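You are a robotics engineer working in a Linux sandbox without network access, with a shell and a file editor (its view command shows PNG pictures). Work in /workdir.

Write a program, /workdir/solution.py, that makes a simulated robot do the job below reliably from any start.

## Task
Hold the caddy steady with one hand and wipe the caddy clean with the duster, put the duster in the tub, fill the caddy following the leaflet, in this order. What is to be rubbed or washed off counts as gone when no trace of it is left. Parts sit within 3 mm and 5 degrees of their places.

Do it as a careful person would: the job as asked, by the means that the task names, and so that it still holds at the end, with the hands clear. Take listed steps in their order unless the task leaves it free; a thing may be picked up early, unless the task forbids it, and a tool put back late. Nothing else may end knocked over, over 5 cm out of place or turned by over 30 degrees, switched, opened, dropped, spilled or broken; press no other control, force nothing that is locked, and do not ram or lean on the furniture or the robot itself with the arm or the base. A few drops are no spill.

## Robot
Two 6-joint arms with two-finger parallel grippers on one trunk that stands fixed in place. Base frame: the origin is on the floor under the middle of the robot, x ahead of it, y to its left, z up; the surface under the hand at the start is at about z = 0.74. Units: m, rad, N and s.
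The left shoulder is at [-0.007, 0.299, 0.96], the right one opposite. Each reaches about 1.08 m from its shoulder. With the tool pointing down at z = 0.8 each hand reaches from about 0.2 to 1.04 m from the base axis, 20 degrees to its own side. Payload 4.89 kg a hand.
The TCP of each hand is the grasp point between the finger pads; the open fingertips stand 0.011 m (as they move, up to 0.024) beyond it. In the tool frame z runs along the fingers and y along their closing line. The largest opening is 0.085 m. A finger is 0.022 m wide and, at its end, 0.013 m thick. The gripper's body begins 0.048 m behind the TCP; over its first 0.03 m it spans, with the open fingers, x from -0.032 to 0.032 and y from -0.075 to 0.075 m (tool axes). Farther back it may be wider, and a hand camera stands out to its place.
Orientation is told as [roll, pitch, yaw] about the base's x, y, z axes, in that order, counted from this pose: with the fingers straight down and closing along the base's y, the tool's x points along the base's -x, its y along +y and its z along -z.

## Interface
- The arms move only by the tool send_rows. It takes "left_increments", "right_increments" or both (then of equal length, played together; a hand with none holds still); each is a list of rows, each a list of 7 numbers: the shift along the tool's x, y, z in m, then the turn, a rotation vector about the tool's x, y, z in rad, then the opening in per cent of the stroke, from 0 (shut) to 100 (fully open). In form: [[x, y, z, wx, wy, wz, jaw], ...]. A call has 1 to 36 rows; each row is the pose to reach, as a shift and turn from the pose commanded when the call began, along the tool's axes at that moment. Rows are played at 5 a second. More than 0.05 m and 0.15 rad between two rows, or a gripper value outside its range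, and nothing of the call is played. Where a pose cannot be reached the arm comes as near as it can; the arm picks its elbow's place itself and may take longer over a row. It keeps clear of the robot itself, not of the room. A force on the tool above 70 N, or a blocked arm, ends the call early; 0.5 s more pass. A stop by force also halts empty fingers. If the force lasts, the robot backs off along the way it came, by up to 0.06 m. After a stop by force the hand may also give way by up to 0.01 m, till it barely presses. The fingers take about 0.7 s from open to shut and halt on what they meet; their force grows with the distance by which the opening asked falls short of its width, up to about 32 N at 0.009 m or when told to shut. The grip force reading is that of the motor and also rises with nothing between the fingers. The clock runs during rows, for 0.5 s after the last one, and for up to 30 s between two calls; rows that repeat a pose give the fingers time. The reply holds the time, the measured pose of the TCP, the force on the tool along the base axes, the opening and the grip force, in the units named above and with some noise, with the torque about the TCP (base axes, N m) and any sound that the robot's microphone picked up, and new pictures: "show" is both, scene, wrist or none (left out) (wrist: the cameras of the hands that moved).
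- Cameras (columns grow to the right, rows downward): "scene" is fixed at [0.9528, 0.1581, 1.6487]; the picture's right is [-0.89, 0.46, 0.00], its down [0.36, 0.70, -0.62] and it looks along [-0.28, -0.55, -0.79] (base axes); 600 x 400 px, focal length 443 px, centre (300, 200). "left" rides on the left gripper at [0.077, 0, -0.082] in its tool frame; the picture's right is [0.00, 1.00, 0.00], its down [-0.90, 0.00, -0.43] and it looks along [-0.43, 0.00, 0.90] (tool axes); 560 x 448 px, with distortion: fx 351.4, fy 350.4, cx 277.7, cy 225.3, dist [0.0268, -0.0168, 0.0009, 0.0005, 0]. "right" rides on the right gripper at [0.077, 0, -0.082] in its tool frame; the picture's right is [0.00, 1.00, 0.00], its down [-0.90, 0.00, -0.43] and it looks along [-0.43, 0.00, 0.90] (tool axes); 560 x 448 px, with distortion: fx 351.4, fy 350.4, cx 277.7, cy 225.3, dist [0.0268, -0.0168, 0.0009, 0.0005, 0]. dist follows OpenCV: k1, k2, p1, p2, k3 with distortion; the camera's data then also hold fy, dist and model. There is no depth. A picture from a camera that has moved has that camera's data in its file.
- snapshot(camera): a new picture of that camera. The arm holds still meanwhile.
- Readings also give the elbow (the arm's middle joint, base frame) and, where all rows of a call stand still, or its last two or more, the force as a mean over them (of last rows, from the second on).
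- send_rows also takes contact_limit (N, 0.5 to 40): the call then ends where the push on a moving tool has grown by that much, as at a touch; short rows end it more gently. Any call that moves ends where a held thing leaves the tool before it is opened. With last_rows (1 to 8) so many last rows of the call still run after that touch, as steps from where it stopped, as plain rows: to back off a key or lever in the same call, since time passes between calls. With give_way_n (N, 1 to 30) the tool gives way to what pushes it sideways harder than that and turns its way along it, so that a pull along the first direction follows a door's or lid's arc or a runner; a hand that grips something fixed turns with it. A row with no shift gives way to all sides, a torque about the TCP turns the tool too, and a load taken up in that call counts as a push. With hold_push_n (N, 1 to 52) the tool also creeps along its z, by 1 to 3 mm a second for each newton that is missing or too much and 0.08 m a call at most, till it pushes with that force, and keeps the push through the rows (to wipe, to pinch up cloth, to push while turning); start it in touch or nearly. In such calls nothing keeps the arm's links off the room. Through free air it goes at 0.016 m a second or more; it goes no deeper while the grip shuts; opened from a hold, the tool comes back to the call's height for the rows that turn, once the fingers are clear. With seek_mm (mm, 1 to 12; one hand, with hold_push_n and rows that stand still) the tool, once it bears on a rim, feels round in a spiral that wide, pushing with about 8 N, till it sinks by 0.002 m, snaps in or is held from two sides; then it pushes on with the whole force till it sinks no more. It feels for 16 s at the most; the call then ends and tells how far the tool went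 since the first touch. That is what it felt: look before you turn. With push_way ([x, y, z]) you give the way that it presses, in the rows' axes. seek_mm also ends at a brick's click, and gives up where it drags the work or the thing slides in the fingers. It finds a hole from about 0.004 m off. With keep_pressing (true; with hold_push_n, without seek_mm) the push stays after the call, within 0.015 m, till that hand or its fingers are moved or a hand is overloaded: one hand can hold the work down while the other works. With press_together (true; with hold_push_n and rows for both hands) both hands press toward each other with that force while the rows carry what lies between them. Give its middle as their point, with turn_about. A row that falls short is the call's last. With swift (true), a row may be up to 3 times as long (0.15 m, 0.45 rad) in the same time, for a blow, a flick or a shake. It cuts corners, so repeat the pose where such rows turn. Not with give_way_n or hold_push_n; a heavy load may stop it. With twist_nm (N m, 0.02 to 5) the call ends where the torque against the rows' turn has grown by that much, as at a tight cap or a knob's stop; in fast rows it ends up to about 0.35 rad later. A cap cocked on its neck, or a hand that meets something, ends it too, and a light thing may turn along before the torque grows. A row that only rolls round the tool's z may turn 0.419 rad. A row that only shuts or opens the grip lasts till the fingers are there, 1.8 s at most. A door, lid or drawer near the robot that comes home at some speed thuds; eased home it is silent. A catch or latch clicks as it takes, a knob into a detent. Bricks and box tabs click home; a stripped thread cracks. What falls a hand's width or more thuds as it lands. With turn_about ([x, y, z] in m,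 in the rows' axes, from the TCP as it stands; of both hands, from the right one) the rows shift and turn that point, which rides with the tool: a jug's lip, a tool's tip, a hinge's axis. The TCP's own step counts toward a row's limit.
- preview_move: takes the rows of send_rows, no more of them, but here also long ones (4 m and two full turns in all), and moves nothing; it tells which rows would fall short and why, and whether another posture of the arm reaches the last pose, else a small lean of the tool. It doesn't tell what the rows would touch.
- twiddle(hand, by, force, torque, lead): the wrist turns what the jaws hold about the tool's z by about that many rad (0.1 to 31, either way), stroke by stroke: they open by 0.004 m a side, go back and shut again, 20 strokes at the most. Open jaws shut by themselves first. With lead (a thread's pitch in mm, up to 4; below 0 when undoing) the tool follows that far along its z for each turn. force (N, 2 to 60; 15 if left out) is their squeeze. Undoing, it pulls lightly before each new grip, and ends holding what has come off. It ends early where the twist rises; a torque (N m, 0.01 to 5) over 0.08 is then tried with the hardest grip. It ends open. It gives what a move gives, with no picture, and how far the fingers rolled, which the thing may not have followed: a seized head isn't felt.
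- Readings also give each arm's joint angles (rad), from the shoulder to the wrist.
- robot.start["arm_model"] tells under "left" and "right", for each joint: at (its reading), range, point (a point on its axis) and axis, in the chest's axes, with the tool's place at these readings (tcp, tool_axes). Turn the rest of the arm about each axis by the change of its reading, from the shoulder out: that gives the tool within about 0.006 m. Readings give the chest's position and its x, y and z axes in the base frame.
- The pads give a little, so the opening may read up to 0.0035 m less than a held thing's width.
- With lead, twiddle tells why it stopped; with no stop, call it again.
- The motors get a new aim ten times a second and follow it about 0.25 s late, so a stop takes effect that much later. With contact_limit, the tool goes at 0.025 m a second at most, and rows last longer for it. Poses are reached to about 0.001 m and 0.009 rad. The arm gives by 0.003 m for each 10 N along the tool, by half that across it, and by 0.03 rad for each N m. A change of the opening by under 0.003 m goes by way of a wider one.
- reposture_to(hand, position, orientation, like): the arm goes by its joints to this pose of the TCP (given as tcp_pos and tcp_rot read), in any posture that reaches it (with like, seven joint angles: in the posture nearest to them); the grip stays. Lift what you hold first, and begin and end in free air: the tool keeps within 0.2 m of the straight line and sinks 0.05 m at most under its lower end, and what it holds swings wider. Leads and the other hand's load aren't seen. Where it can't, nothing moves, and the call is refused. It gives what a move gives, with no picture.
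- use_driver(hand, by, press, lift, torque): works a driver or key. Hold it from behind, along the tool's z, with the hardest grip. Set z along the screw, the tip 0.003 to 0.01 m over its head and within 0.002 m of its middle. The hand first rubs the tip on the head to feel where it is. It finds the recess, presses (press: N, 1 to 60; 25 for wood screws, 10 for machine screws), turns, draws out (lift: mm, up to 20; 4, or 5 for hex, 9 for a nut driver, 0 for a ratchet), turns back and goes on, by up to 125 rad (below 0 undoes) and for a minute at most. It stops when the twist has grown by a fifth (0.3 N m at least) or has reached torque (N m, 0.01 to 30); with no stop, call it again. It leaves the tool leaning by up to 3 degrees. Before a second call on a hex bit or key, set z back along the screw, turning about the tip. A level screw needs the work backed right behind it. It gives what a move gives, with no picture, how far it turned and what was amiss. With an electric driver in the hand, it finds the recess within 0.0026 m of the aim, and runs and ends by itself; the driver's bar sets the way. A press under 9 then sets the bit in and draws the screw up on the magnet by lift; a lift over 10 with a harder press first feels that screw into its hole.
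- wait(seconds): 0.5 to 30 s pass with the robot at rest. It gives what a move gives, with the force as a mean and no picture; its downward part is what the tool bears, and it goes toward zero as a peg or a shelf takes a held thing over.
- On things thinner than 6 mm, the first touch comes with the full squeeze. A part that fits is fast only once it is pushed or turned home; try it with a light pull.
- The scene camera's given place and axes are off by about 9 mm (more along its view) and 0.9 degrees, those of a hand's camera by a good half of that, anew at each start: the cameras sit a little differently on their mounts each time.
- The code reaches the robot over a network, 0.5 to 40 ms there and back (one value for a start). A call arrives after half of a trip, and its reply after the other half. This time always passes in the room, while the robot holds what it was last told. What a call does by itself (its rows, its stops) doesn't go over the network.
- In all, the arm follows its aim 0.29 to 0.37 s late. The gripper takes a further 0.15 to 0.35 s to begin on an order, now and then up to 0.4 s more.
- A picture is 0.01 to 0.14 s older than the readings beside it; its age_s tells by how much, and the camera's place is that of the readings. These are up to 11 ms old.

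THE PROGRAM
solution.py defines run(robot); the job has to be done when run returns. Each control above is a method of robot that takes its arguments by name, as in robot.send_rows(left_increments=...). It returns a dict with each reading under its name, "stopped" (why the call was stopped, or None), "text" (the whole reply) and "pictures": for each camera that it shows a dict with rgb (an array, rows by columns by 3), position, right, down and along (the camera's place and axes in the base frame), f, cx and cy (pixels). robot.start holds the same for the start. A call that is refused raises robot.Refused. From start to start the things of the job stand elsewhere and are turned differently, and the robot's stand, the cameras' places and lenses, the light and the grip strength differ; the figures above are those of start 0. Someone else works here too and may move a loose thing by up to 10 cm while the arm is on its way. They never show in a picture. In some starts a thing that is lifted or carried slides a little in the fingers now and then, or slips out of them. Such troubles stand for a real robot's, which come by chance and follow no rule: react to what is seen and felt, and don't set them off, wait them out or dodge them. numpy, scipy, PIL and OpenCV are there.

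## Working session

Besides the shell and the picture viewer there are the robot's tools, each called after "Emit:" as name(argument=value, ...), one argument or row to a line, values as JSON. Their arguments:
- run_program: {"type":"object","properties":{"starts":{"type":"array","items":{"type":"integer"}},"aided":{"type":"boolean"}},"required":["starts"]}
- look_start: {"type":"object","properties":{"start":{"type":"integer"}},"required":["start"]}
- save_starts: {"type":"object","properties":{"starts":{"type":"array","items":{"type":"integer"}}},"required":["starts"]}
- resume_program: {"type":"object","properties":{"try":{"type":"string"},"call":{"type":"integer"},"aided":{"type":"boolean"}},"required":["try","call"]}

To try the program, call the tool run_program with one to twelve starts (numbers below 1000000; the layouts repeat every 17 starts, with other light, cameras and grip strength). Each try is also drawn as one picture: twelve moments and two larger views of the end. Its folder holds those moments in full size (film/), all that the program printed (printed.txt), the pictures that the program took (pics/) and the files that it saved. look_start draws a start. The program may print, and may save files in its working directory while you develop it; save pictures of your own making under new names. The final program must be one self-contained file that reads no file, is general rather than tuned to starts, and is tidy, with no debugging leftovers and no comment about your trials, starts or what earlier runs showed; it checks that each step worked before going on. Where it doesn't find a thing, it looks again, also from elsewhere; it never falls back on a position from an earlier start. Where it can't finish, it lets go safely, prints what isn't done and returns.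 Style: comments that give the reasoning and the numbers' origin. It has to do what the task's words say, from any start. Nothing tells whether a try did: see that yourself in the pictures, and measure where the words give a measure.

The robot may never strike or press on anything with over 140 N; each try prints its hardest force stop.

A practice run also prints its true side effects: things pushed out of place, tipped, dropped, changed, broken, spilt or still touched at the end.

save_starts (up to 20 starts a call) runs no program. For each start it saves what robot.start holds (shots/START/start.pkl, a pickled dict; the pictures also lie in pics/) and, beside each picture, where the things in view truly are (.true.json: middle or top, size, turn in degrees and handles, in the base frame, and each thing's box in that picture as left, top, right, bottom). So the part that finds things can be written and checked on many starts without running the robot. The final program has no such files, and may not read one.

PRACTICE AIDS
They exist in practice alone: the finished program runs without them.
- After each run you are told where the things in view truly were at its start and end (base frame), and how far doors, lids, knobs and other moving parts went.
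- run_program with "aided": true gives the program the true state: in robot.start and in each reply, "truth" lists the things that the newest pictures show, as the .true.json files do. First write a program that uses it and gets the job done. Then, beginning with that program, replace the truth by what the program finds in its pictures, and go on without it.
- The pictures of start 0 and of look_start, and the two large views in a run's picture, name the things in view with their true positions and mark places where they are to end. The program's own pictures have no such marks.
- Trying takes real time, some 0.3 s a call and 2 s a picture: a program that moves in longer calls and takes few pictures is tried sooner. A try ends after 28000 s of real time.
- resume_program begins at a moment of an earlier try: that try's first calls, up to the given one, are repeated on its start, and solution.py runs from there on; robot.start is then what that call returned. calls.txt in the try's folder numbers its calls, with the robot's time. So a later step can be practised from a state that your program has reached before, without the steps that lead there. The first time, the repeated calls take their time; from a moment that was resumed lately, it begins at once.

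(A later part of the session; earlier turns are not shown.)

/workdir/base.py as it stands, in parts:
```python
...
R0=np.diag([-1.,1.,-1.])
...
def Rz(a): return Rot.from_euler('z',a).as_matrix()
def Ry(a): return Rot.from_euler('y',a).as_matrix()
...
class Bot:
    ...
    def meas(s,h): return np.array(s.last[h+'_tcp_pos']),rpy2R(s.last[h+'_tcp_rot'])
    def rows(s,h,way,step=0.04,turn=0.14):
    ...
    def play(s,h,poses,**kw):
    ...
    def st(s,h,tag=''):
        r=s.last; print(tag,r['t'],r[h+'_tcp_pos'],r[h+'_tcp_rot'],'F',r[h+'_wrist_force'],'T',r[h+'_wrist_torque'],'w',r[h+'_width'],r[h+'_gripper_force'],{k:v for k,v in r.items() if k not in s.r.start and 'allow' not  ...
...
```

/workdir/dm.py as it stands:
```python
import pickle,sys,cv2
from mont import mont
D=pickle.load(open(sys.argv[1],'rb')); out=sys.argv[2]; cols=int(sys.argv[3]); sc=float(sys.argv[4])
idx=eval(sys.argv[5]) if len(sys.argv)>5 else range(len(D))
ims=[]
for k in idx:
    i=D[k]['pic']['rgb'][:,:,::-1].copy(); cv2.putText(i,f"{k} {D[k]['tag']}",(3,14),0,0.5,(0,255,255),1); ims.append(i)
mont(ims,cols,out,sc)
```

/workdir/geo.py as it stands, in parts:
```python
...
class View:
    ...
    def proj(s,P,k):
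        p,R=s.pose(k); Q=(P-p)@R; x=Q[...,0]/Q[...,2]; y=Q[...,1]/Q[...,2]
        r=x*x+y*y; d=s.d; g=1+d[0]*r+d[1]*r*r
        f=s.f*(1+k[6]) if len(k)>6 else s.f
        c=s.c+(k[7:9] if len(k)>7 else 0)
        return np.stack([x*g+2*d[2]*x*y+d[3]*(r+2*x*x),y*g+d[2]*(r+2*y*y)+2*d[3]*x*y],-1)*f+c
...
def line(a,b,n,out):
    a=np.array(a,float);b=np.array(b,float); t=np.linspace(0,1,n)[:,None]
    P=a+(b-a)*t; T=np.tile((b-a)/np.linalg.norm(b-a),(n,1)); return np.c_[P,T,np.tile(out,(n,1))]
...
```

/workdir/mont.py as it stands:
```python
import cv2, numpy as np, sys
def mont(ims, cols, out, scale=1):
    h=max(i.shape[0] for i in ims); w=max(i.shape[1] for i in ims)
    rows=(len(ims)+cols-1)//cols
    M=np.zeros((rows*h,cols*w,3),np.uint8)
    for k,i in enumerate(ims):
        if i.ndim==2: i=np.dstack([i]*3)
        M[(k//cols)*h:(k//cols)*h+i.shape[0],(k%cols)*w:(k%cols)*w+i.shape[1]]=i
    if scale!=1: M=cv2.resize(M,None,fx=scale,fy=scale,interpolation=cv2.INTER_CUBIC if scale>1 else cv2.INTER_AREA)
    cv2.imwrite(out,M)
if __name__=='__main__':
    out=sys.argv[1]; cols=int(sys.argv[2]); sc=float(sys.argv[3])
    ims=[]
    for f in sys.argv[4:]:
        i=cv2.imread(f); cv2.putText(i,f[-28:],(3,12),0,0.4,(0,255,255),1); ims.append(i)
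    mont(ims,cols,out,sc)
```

View /workdir/my/a.png

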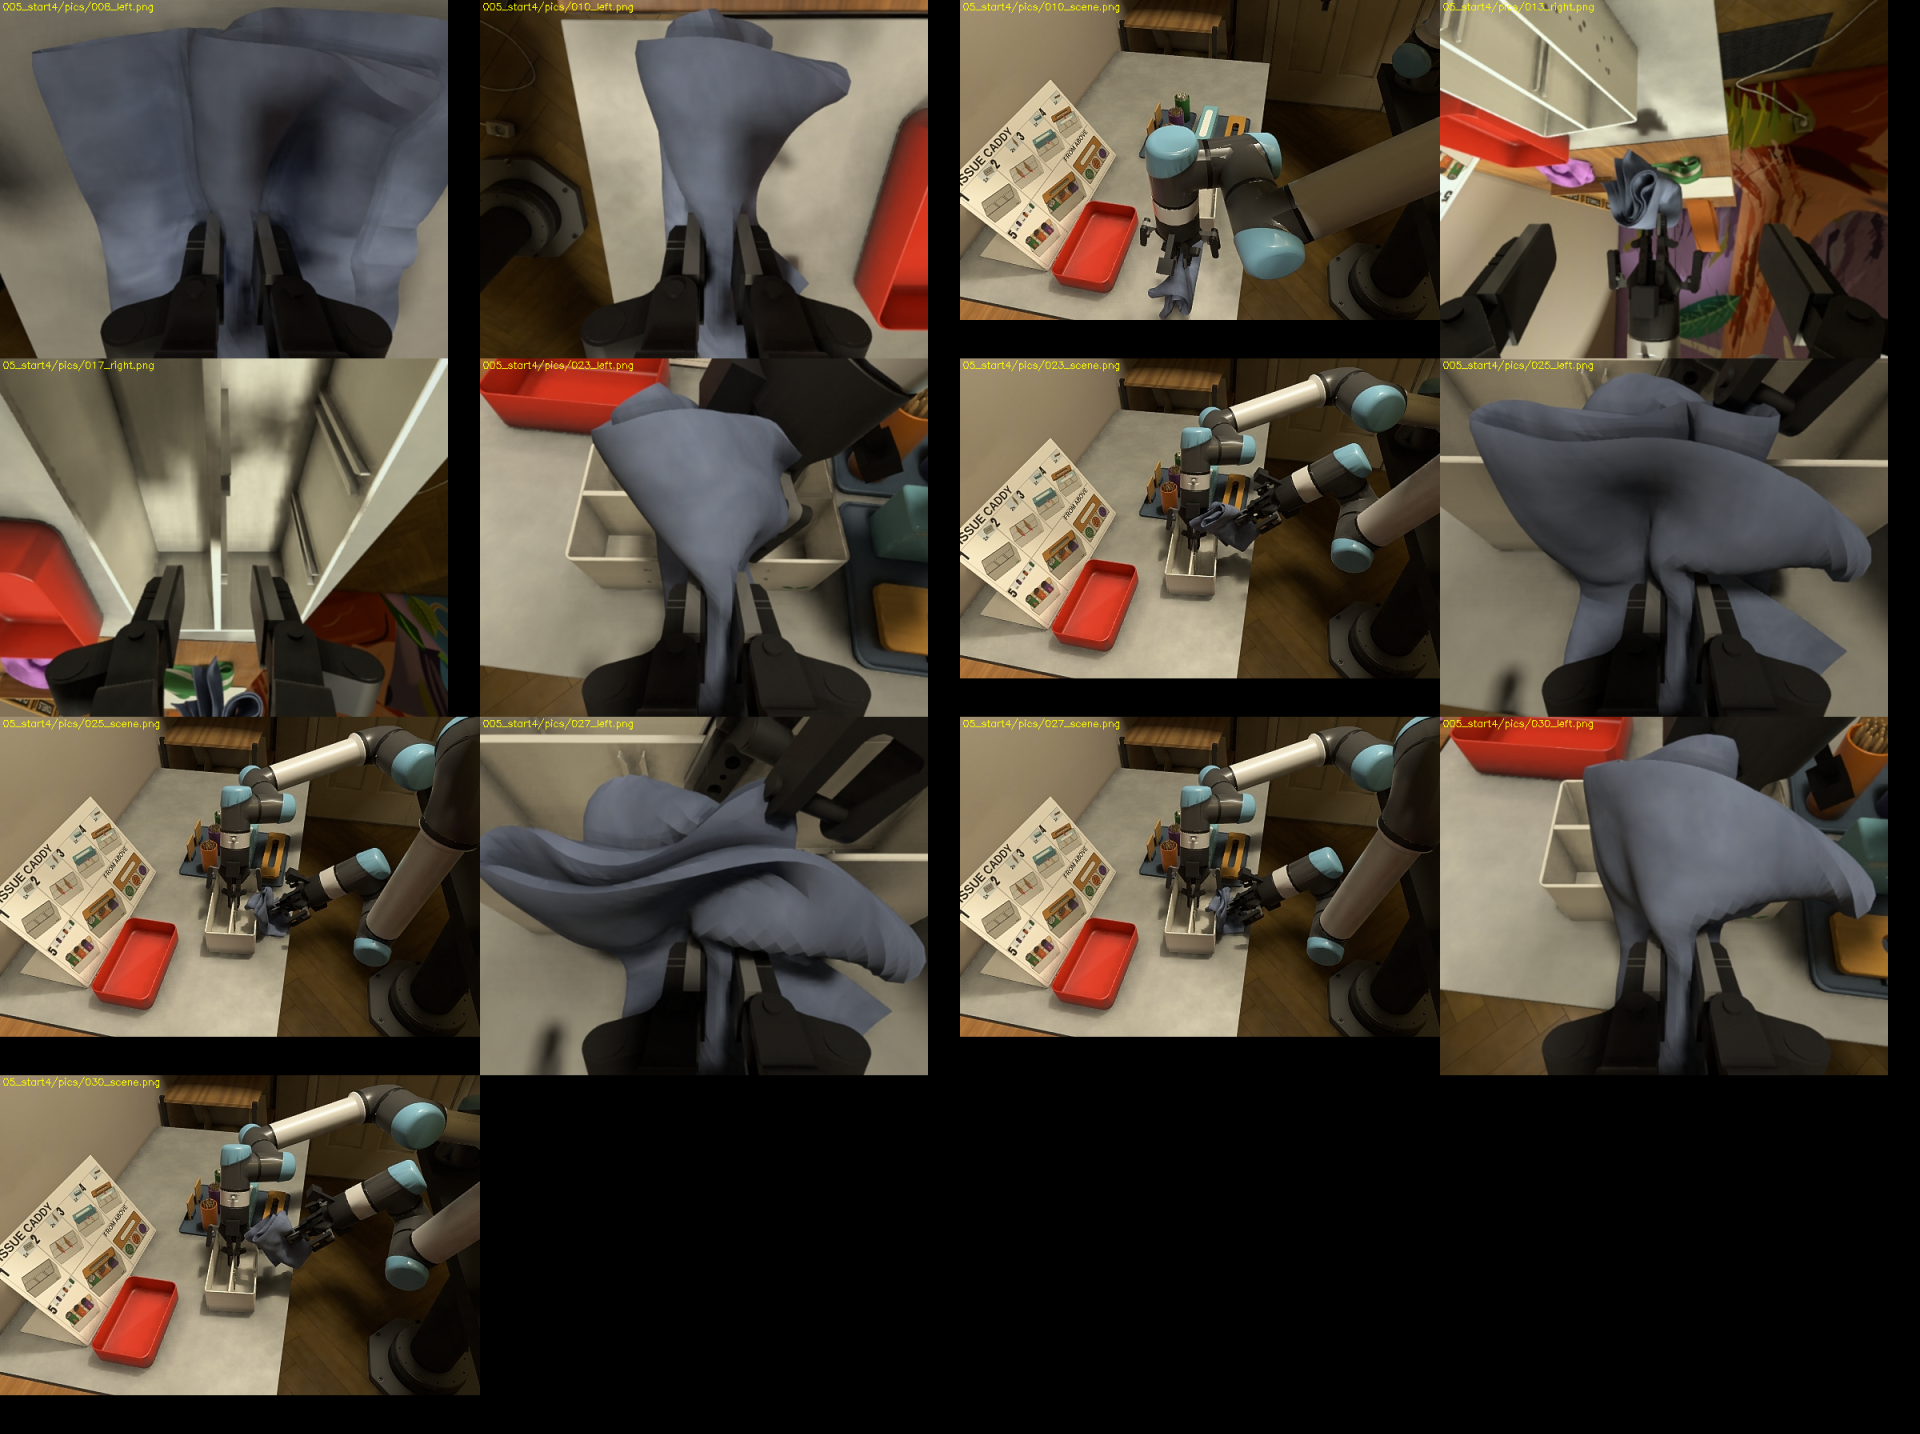

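View /workdir/runs/005_start4/film.png

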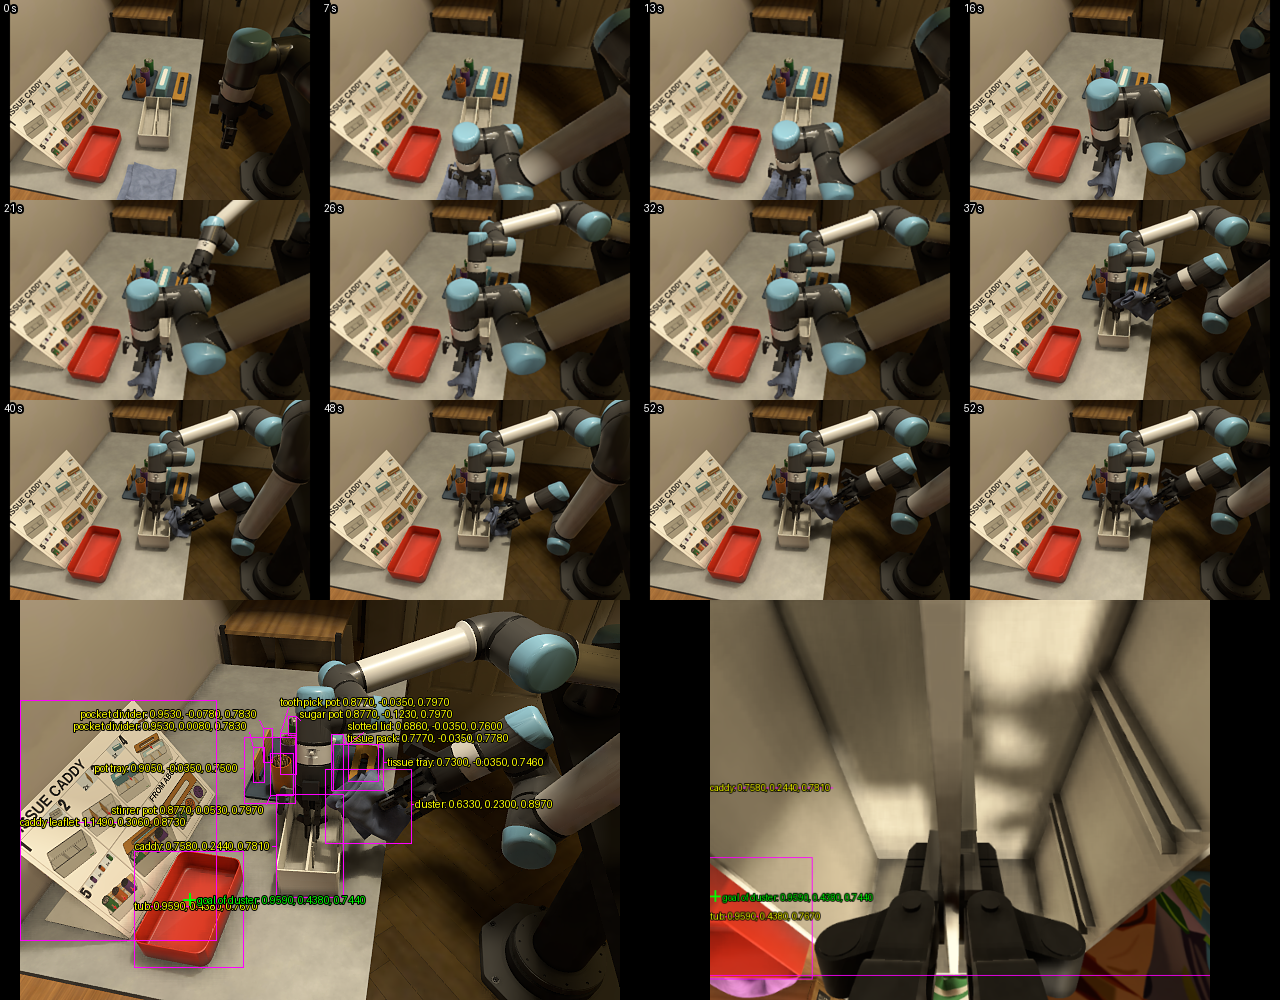

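```bash
cd /workdir; ls -la runs/005*/film; cat runs/005*/calls.txt | tr '\n' ';'
```

```text
total 3428
drwxr-xr-x 2 agent agent   4096 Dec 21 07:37 .
drwxr-xr-x 4 agent agent   4096 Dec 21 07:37 ..
-rw-r--r-- 1 agent agent 310301 Jan  1  1970 00_0s.png
-rw-r--r-- 1 agent agent 254033 Jan  1  1970 01_7s.png
-rw-r--r-- 1 agent agent 253678 Jan  1  1970 02_13s.png
-rw-r--r-- 1 agent agent 301010 Jan  1  1970 03_16s.png
-rw-r--r-- 1 agent agent 255456 Jan  1  1970 04_21s.png
-rw-r--r-- 1 agent agent 256858 Jan  1  1970 05_26s.png
-rw-r--r-- 1 agent agent 256624 Jan  1  1970 06_32s.png
-rw-r--r-- 1 agent agent 319807 Jan  1  1970 07_37s.png
-rw-r--r-- 1 agent agent 318213 Jan  1  1970 08_40s.png
-rw-r--r-- 1 agent agent 317454 Jan  1  1970 09_48s.png
-rw-r--r-- 1 agent agent 319439 Jan  1  1970 10_52s.png
-rw-r--r-- 1 agent agent 319477 Jan  1  1970 11_52s.png
1 3.1 s send_rows;2 4.2 s send_rows;3 6.9 s send_rows;4 8.3 s send_rows;5 12.5 s send_rows;6 12.6 s snapshot;7 14.8 s send_rows;8 16.0 s send_rows;9 21.3 s send_rows;10 23.3 s send_rows;11 24.9 s send_rows;12 26.3 s send_rows;13 27.5 s send_rows;14 29.2 s send_rows;15 31.8 s send_rows;16 33.8 s send_rows;17 35.9 s send_rows;18 37.1 s send_rows;19 39.2 s send_rows;20 40.4 s send_rows;21 42.5 s send_rows;22 47.9 s send_rows;23 48.7 s send_rows;24 50.7 s send_rows;25 52.0 s send_rows;
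```

```bash
cd /workdir; cat > e3.py <<'E'
import time
def run(robot):
    b=Bot(robot); L,Rr='left','right'; b.jaw={L:0,Rr:0}
    c=np.array([0.7579,0.2444,0.74]); C=Rz(0.114)
    W=lambda *p: c+C@np.array(p)
    Rw=C@Ry(-0.9)@Rz(-np.pi)@R0
    t0=time.time()
    D=[]
    def look():
        b.play(L,b.rows(L,[(W(-0.15,0.03,0.07)-Rw[:,2]*0.024,Rw,0),(W(-0.19,0.14,0.12)-Rw[:,2]*0.024,Rw,0)])+[(W(-0.19,0.14,0.12)-Rw[:,2]*0.024,Rw,0)],show='wrist'); b.st(L,'look %.0f'%(time.time()-t0))
        D.append(dict(tag='',h=L,pic=b.last['pictures'][L]))
    look()
    pw=list(map(float,Rw.T@C[:,0]))
    for F,z in ((4,0.045),(4,0.045),(8,0.045)):
        b.play(L,b.rows(L,[(W(-0.15,0.06,0.06)-Rw[:,2]*0.024,Rw,0),(W(-0.088,0.06,z)-Rw[:,2]*0.024,Rw,0)])); b.st(L,'wall %.0f'%(time.time()-t0))
        p=b.cmd[L][0]
        way=[(p+C@[0,y,0],Rw,0) for y in (-0.12,0.0)]
        b.play(L,[(p,Rw,0)]*3+b.rows(L,way,step=0.015),hold_push_n=F,push_way=pw); b.st(L,'wiped %.0f'%(time.time()-t0)); b.st(Rr); print(C.T@(b.meas(L)[0]+Rw[:,2]*0.024-c))
        look()
    pickle.dump(D,open('D.pkl','wb'))
E
cat base.py e3.py > solution.py
```

```text
(no output)
```

Emit:
resume_program(
  try="005_start4",
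  call=20,
  aided=true,
)

```text
start 4: the program ran to its end; ended at 63 s after 10 calls; force stops 0; side effects: caddy is still touched; caddy cloth is still touched; picture: runs/006_start4/film.png
truly, at the start (base frame, m): caddy middle [0.758, 0.244, 0.781], turned -84.0 degrees; duster middle [0.724, 0.524, 0.747]; duster tub top [0.959, 0.438, 0.744], turned -90.0 degrees; pocket divider middle [0.953, 0.008, 0.783], turned -90.0 degrees; pocket divider middle [0.953, -0.078, 0.783], turned -90.0 degrees; tissue pack middle [0.777, -0.035, 0.778], turned -90.0 degrees; slotted lid middle [0.686, -0.035, 0.76], turned -90.0 degrees; sugar pot middle [0.877, -0.123, 0.797], turned -90.0 degrees; stirrer pot middle [0.877, 0.053, 0.797], turned -90.0 degrees; toothpick pot middle [0.877, -0.035, 0.797], turned -90.0 degrees
truly, at the end (base frame, m): caddy middle [0.757, 0.245, 0.781], turned -84.0 degrees; duster middle [0.591, 0.31, 0.822]; duster tub top [0.959, 0.438, 0.744], turned -90.0 degrees; pocket divider middle [0.953, 0.008, 0.783], turned -90.0 degrees; pocket divider middle [0.953, -0.078, 0.783], turned -90.0 degrees; tissue pack middle [0.777, -0.035, 0.778], turned -90.0 degrees; slotted lid middle [0.686, -0.035, 0.76], turned -90.0 degrees; sugar pot middle [0.877, -0.123, 0.797], turned -90.0 degrees; stirrer pot middle [0.877, 0.053, 0.797], turned -90.0 degrees; toothpick pot middle [0.877, -0.035, 0.797], turned -90.0 degrees; tissue tray middle [0.73, -0.035, 0.746], turned -90.0 degrees; tub middle [0.959, 0.438, 0.767], turned -90.0 degrees; pot tray middle [0.905, -0.035, 0.75], turned -90.0 degrees; caddy leaflet middle [1.149, 0.306, 0.873], turned -92.0 degrees
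.0007] {}
wiped 75 45.9 [0.6518, 0.2925, 0.8006] [-0.002, 0.899, -3.026] F [-2.0, -1.4, -0.1] T [-0.08, -0.01, 0.08] w 0.0101 29.8 {}
 45.9 [0.7595, 0.2397, 0.816] [0.0, -0.454, 1.679] F [1.9, 0.5, -0.1] T [-0.03, -0.03, -0.11] w 0.0048 30.3 {}
[-0.08113993  0.059857    0.04568136]
RESYNC [ 0.0232 -0.0517 -0.0248] {'left hand out of reach, approached as far as the arm can': 'row 5 (row 5: joint 6 at its end (1 is at the shoulder); short by 0.031 m and 0.0 rad)'}
look 88 47.5 [0.5577, 0.308, 0.8501] [-0.002, 0.901, -3.019] F [0.6, -0.5, -1.2] T [-0.1, -0.01, 0.12] w 0.0101 30.2 {'left hand out of reach, approached as far as the arm can': 'row 5 (row 5: joint 6 at its end (1 is at the shoulder); short by 0.031 m and 0.0 rad)'}
wall 99 48.9 [0.646, 0.2924, 0.7991] [0.003, 0.899, -3.021] F [-1.5, -0.6, 0.6] T [-0.08, 0.05, 0.13] w 0.0101 29.9 {}
RESYNC [ 0.008   0.0016 -0.001 ] {}
wiped 138 53.3 [0.653, 0.2935, 0.7989] [0.007, 0.901, -3.025] F [-1.0, -1.4, -0.5] T [-0.06, 0.01, 0.08] w 0.0101 30.0 {}
 53.3 [0.7596, 0.2397, 0.816] [0.002, -0.455, 1.679] F [1.1, -1.5, 1.1] T [-0.26, 0.0, -0.19] w 0.0051 30.2 {}
[-0.07983397  0.06071401  0.04398136]
RESYNC [ 0.0243 -0.051  -0.0237] {'left hand out of reach, approached as far as the arm can': 'row 6 (row 6: joint 6 at its end (1 is at the shoulder); short by 0.029 m and 0.0 rad)'}
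look 156 55.1 [0.5588, 0.3087, 0.8512] [0.004, 0.9, -3.011] F [-0.5, -1.1, -0.7] T [-0.03, -0.03, 0.08] w 0.0101 30.0 {'left hand out of reach, approached as far as the arm can': 'row 6 (row 6: joint 6 at its end (1 is at the shoulder); short by 0.029 m and 0.0 rad)'}
wall 168 56.6 [0.6454, 0.2914, 0.7988] [-0.005, 0.895, -3.035] F [-1.1, 0.2, -0.7] T [-0.08, 0.01, 0.13] w 0.0101 30.5 {}
RESYNC [ 0.0124 -0.0001 -0.0017] {}
wiped 205 61.0 [0.6574, 0.2918, 0.7982] [-0.005, 0.894, -3.039] F [-5.8, -2.1, -1.5] T [-0.08, 0.01, 0.06] w 0.0101 30.6 {}
 61.0 [0.7605, 0.2399, 0.8161] [0.002, -0.454, 1.672] F [4.0, 1.4, 0.4] T [0.14, 0.05, -0.34] w 0.0051 30.1 {}
[-0.07565591  0.05852453  0.04328136]
RESYNC [ 0.027  -0.049  -0.0234] {'left hand out of reach, approached as far as the arm can': 'row 6 (row 6: joint 6 at its end (1 is at the shoulder); short by 0.031 m and 0.017 rad)'}
look 223 62.8 [0.5615, 0.3107, 0.8515] [0.005, 0.908, -3.011] F [0.2, 0.3, -0.6] T [-0.05, 0.0, 0.12] w 0.0101 30.3 {'left hand out of reach, approached as far as the arm can': 'row 6 (row 6: joint 6 at its end (1 is at the shoulder); short by 0.031 m and 0.017 rad)'}
```

```bash
cd /workdir; ls runs; python3 dm.py runs/006*/D.pkl my/a.png 2 1.3
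```

```text
002_start1
003_start1
004_start4
005_start4
006_start4
```

View /workdir/my/a.png

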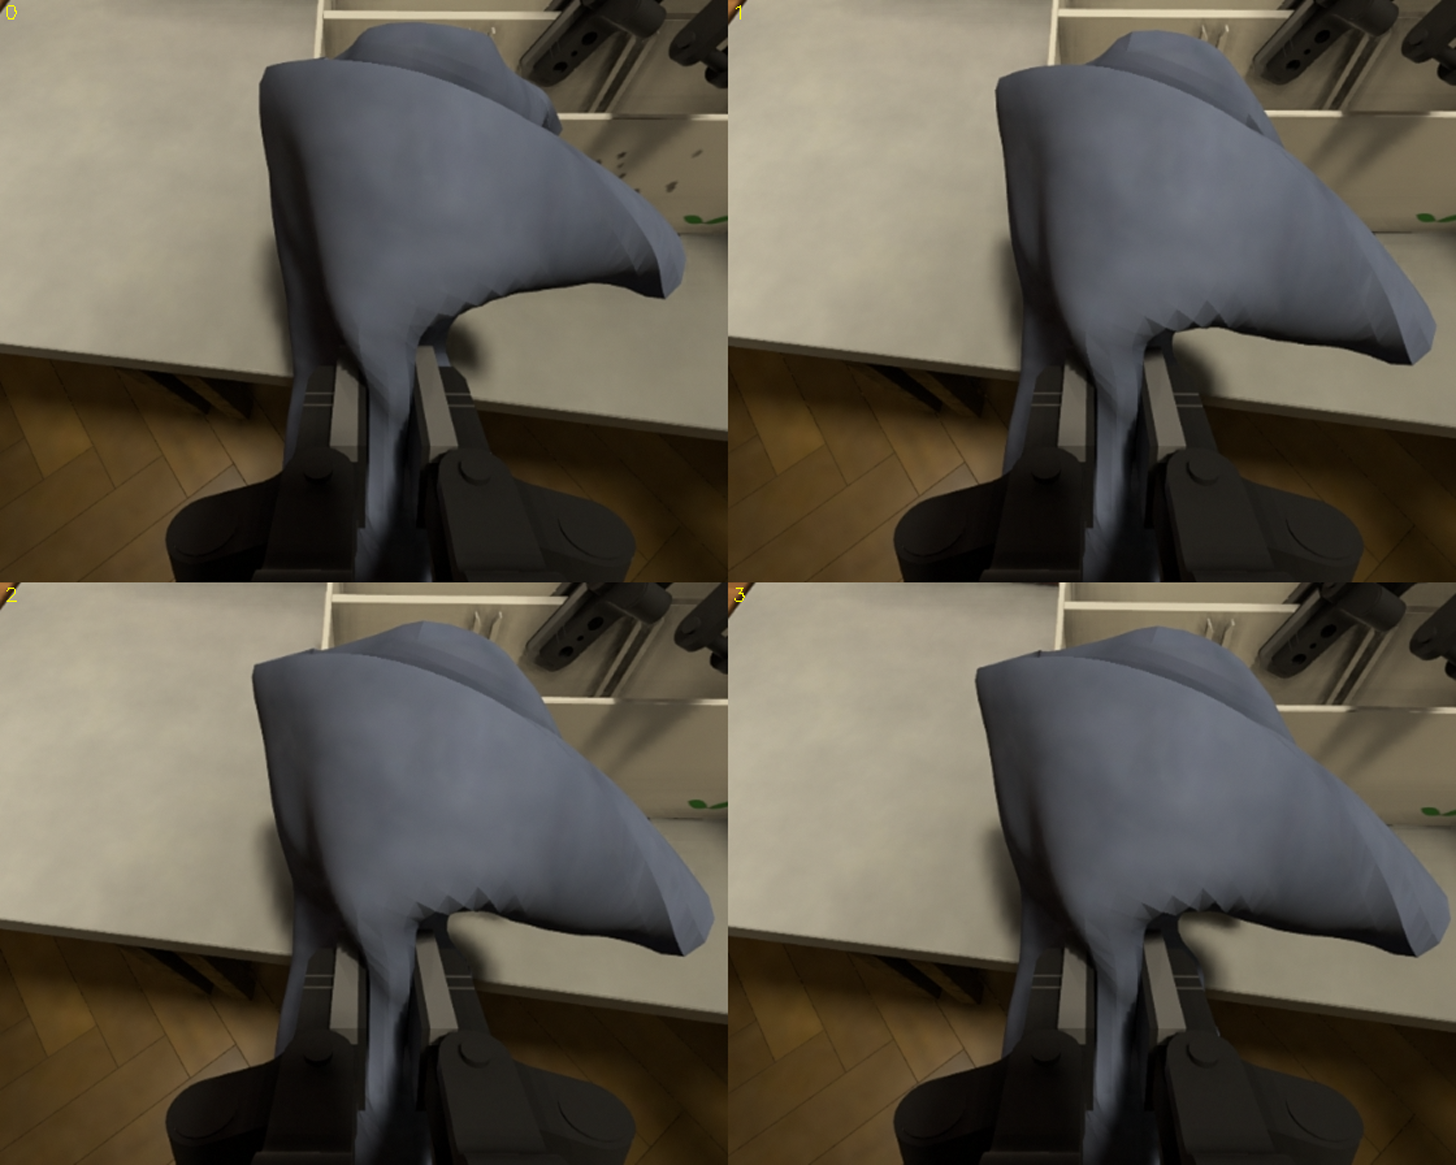

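```bash
cd /workdir
cat > col.py <<'E'
from geo import *
import json
from mont import mont
import collections
S=collections.defaultdict(list)
def white(rgb):
    f=rgb[::4,::4].reshape(-1,3).astype(float)+4; L=np.log(f); ab=L[:,[0,2]]-L[:,[1]]
    m=(f[:,1]>np.percentile(f[:,1],50))&(f.max(1)<250)&(np.linalg.norm(ab-[0.08,-0.2],axis=1)<0.3)
    return np.median(ab[m],0),np.median(f[m,1])
for s in range(17):
    d=pickle.load(open(f'shots/{s}/start.pkl','rb'))
    for c in('scene','left','right'):
        v=View(d['pictures'][c],c); w,g=white(v.rgb)
        if c=='scene': print(s,[ (white(d['pictures'][k]['rgb'])[0].round(2).tolist(),white(d['pictures'][k]['rgb'])[1]) for k in('scene','left','right')])
        for t in json.load(open(f'shots/{s}/pics/000_{c}.true.json'))['things']:
            n=t['name']; p=np.array(t.get('centre',t.get('top'))); R=Rz(np.radians(t.get('yaw',0)+90))
            pts={'duster':[[0,0,.005],[.04,0,.005],[-.04,0,0.005]],'duster tub':[[0,0,0],[0,.04,0]],'pocket divider':[[0,0,.02],[0,.012,.02]],'tissue pack':[[0,.085,.033],[0,-.085,.033],[0,0.05,0]],'slotted lid':[[0,.09,.008],[0,-.09,.008]],'sugar pot':[[0,0,-.02]],'stirrer pot':[[0,0,-.02]],'toothpick pot':[[0,0,-.02]],'tissue tray':[[0,0,0],[-.02,.11,0]]}.get(n)
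            if pts is None: continue
            for u in v.proj(p+np.array(pts)@R.T,np.zeros(6)):
                i,j=int(u[1]),int(u[0])
                if 2<i<v.rgb.shape[0]-3 and 2<j<v.rgb.shape[1]-3:
                    f=v.rgb[i-1:i+2,j-1:j+2].reshape(-1,3).mean(0)+4; L=np.log(f); S[n].append([*(L[[0,2]]-L[1]-w),f.max()/g])
im=np.full((900,900,3),255,np.uint8)
for k in range(-2,3): cv2.line(im,(350+k*250,0),(350+k*250,900),(200,200,200)); cv2.line(im,(0,350+k*250),(900,350+k*250),(200,200,200))
cols=dict(zip(['duster','duster tub','pocket divider','tissue pack','slotted lid','sugar pot','stirrer pot','toothpick pot','tissue tray'],[(255,120,120),(0,0,255),(30,80,120),(200,200,0),(0,200,230),(0,160,0),(0,120,255),(160,0,160),(40,40,40)]))
for n,a in S.items():
    a=np.array(a); h=np.degrees(np.arctan2(a[:,1],a[:,0])); r=np.hypot(a[:,0],a[:,1])
    print(n,len(a),'hue',np.percentile(h,[10,25,50,75,90]).round(),'sat',np.percentile(r,[10,25,50,75,90]).round(2),'val',np.percentile(a[:,2],[10,50,90]).round(2))
    for x,y,_ in a: cv2.circle(im,(int(350+x*250),int(350-y*250)),3,cols[n],-1)
D=pickle.load(open('runs/004_start4/D.pkl','rb')); x=pickle.load(open('my/xl.pkl','rb')); k=np.array([x['l%d'%i] for i in range(9)])
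ims=[im]
for i in(31,32):
    v=View(D[i]['pic'],'left'); tcp=np.array(D[i]['read']['right_tcp_pos'])
    A,B=np.meshgrid(np.arange(-.12,.12,0.0004),np.arange(.32,-.04,-0.0004))
    uv=v.proj(np.stack([A,0*A,B],-1)+tcp,k).astype(np.float32); o=cv2.remap(v.rgb,uv[...,0],uv[...,1],cv2.INTER_CUBIC)[:,:,::-1]
    o=(255*(o/255.)**0.45).astype(np.uint8).copy(); o[::50,::5]=(0,0,255); o[::5,::50]=(0,0,255); o[800,:]=(0,255,0); o[:,300]=(0,255,0); ims.append(o)
cv2.imwrite('my/a.png',np.hstack([i[:900] for i in ims]))
E
python3 col.py
```

```text
0 [([0.19, -0.23], np.float64(141.0)), ([0.09, -0.24], np.float64(97.0)), ([0.08, -0.16], np.float64(162.0))]
1 [([0.05, -0.18], np.float64(116.0)), ([0.09, -0.2], np.float64(139.5)), ([0.05, -0.16], np.float64(141.0))]
2 [([0.11, -0.2], np.float64(128.0)), ([0.07, -0.19], np.float64(135.0)), ([0.07, -0.19], np.float64(125.0))]
3 [([0.09, -0.18], np.float64(132.0)), ([0.1, -0.18], np.float64(125.0)), ([0.09, -0.17], np.float64(145.0))]
4 [([0.07, -0.19], np.float64(143.0)), ([0.07, -0.17], np.float64(119.0)), ([0.02, -0.13], np.float64(174.0))]
5 [([0.13, -0.2], np.float64(128.0)), ([0.06, -0.17], np.float64(138.0)), ([0.06, -0.14], np.float64(178.0))]
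6 [([0.1, -0.2], np.float64(151.0)), ([0.11, -0.19], np.float64(161.0)), ([0.05, -0.14], np.float64(146.0))]
7 [([0.07, -0.16], np.float64(126.0)), ([0.09, -0.15], np.float64(130.0)), ([0.07, -0.13], np.float64(130.0))]
8 [([0.07, -0.17], np.float64(138.0)), ([0.08, -0.16], np.float64(141.0)), ([0.02, -0.12], np.float64(195.0))]
9 [([0.07, -0.14], np.float64(143.0)), ([0.15, -0.25], np.float64(108.0)), ([0.05, -0.09], np.float64(144.0))]
10 [([0.06, -0.16], np.float64(128.0)), ([0.1, -0.23], np.float64(117.0)), ([0.04, -0.13], np.float64(160.0))]
11 [([0.06, -0.17], np.float64(120.0)), ([0.09, -0.18], np.float64(147.0)), ([0.03, -0.15], np.float64(123.0))]
12 [([0.08, -0.14], np.float64(152.0)), ([0.07, -0.17], np.float64(119.0)), ([0.06, -0.14], np.float64(152.0))]
13 [([0.04, -0.15], np.float64(144.0)), ([0.1, -0.26], np.float64(94.0)), ([0.03, -0.13], np.float64(167.0))]
14 [([0.09, -0.13], np.float64(130.0)), ([0.05, -0.21], np.float64(113.0)), ([0.08, -0.15], np.float64(158.0))]
15 [([0.04, -0.14], np.float64(131.0)), ([0.05, -0.15], np.float64(127.0)), ([0.01, -0.1], np.float64(168.0))]
16 [([0.1, -0.21], np.float64(146.0)), ([0.09, -0.26], np.float64(106.0)), ([0.09, -0.16], np.float64(130.0))]
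duster 105 hue [110. 111. 113. 114. 115.] sat [0.27 0.28 0.29 0.31 0.36] val [1.02 1.13 1.54]
duster tub 68 hue [-15. -15. -12.  -9.  -7.] sat [0.96 1.07 1.2  1.28 1.3 ] val [1.41 1.62 1.75]
pocket divider 109 hue [-66. -64. -62. -59. 122.] sat [0.04 0.22 0.37 0.6  0.65] val [0.59 1.02 1.26]
tissue pack 83 hue [129. 154. 160. 161. 165.] sat [0.05 0.24 0.36 0.39 0.4 ] val [0.79 1.28 1.7 ]
slotted lid 55 hue [-70. -69. -68. -67. -56.] sat [0.23 0.64 0.75 0.78 0.8 ] val [0.68 1.34 1.45]
sugar pot 32 hue [-138. -136. -134.  -62.  -52.] sat [0.26 0.42 0.88 0.97 1.06] val [0.11 0.41 0.57]
stirrer pot 31 hue [-64. -62. -57. -52. -26.] sat [0.28 0.69 0.92 1.08 1.16] val [0.21 0.71 0.9 ]
toothpick pot 27 hue [16. 53. 60. 62. 68.] sat [0.41 0.55 0.72 0.75 0.76] val [0.26 0.41 0.55]
tissue tray 37 hue [-69. -68. -67. 117. 130.] sat [0.12 0.22 0.41 0.74 0.77] val [0.49 1.12 1.4 ]
```

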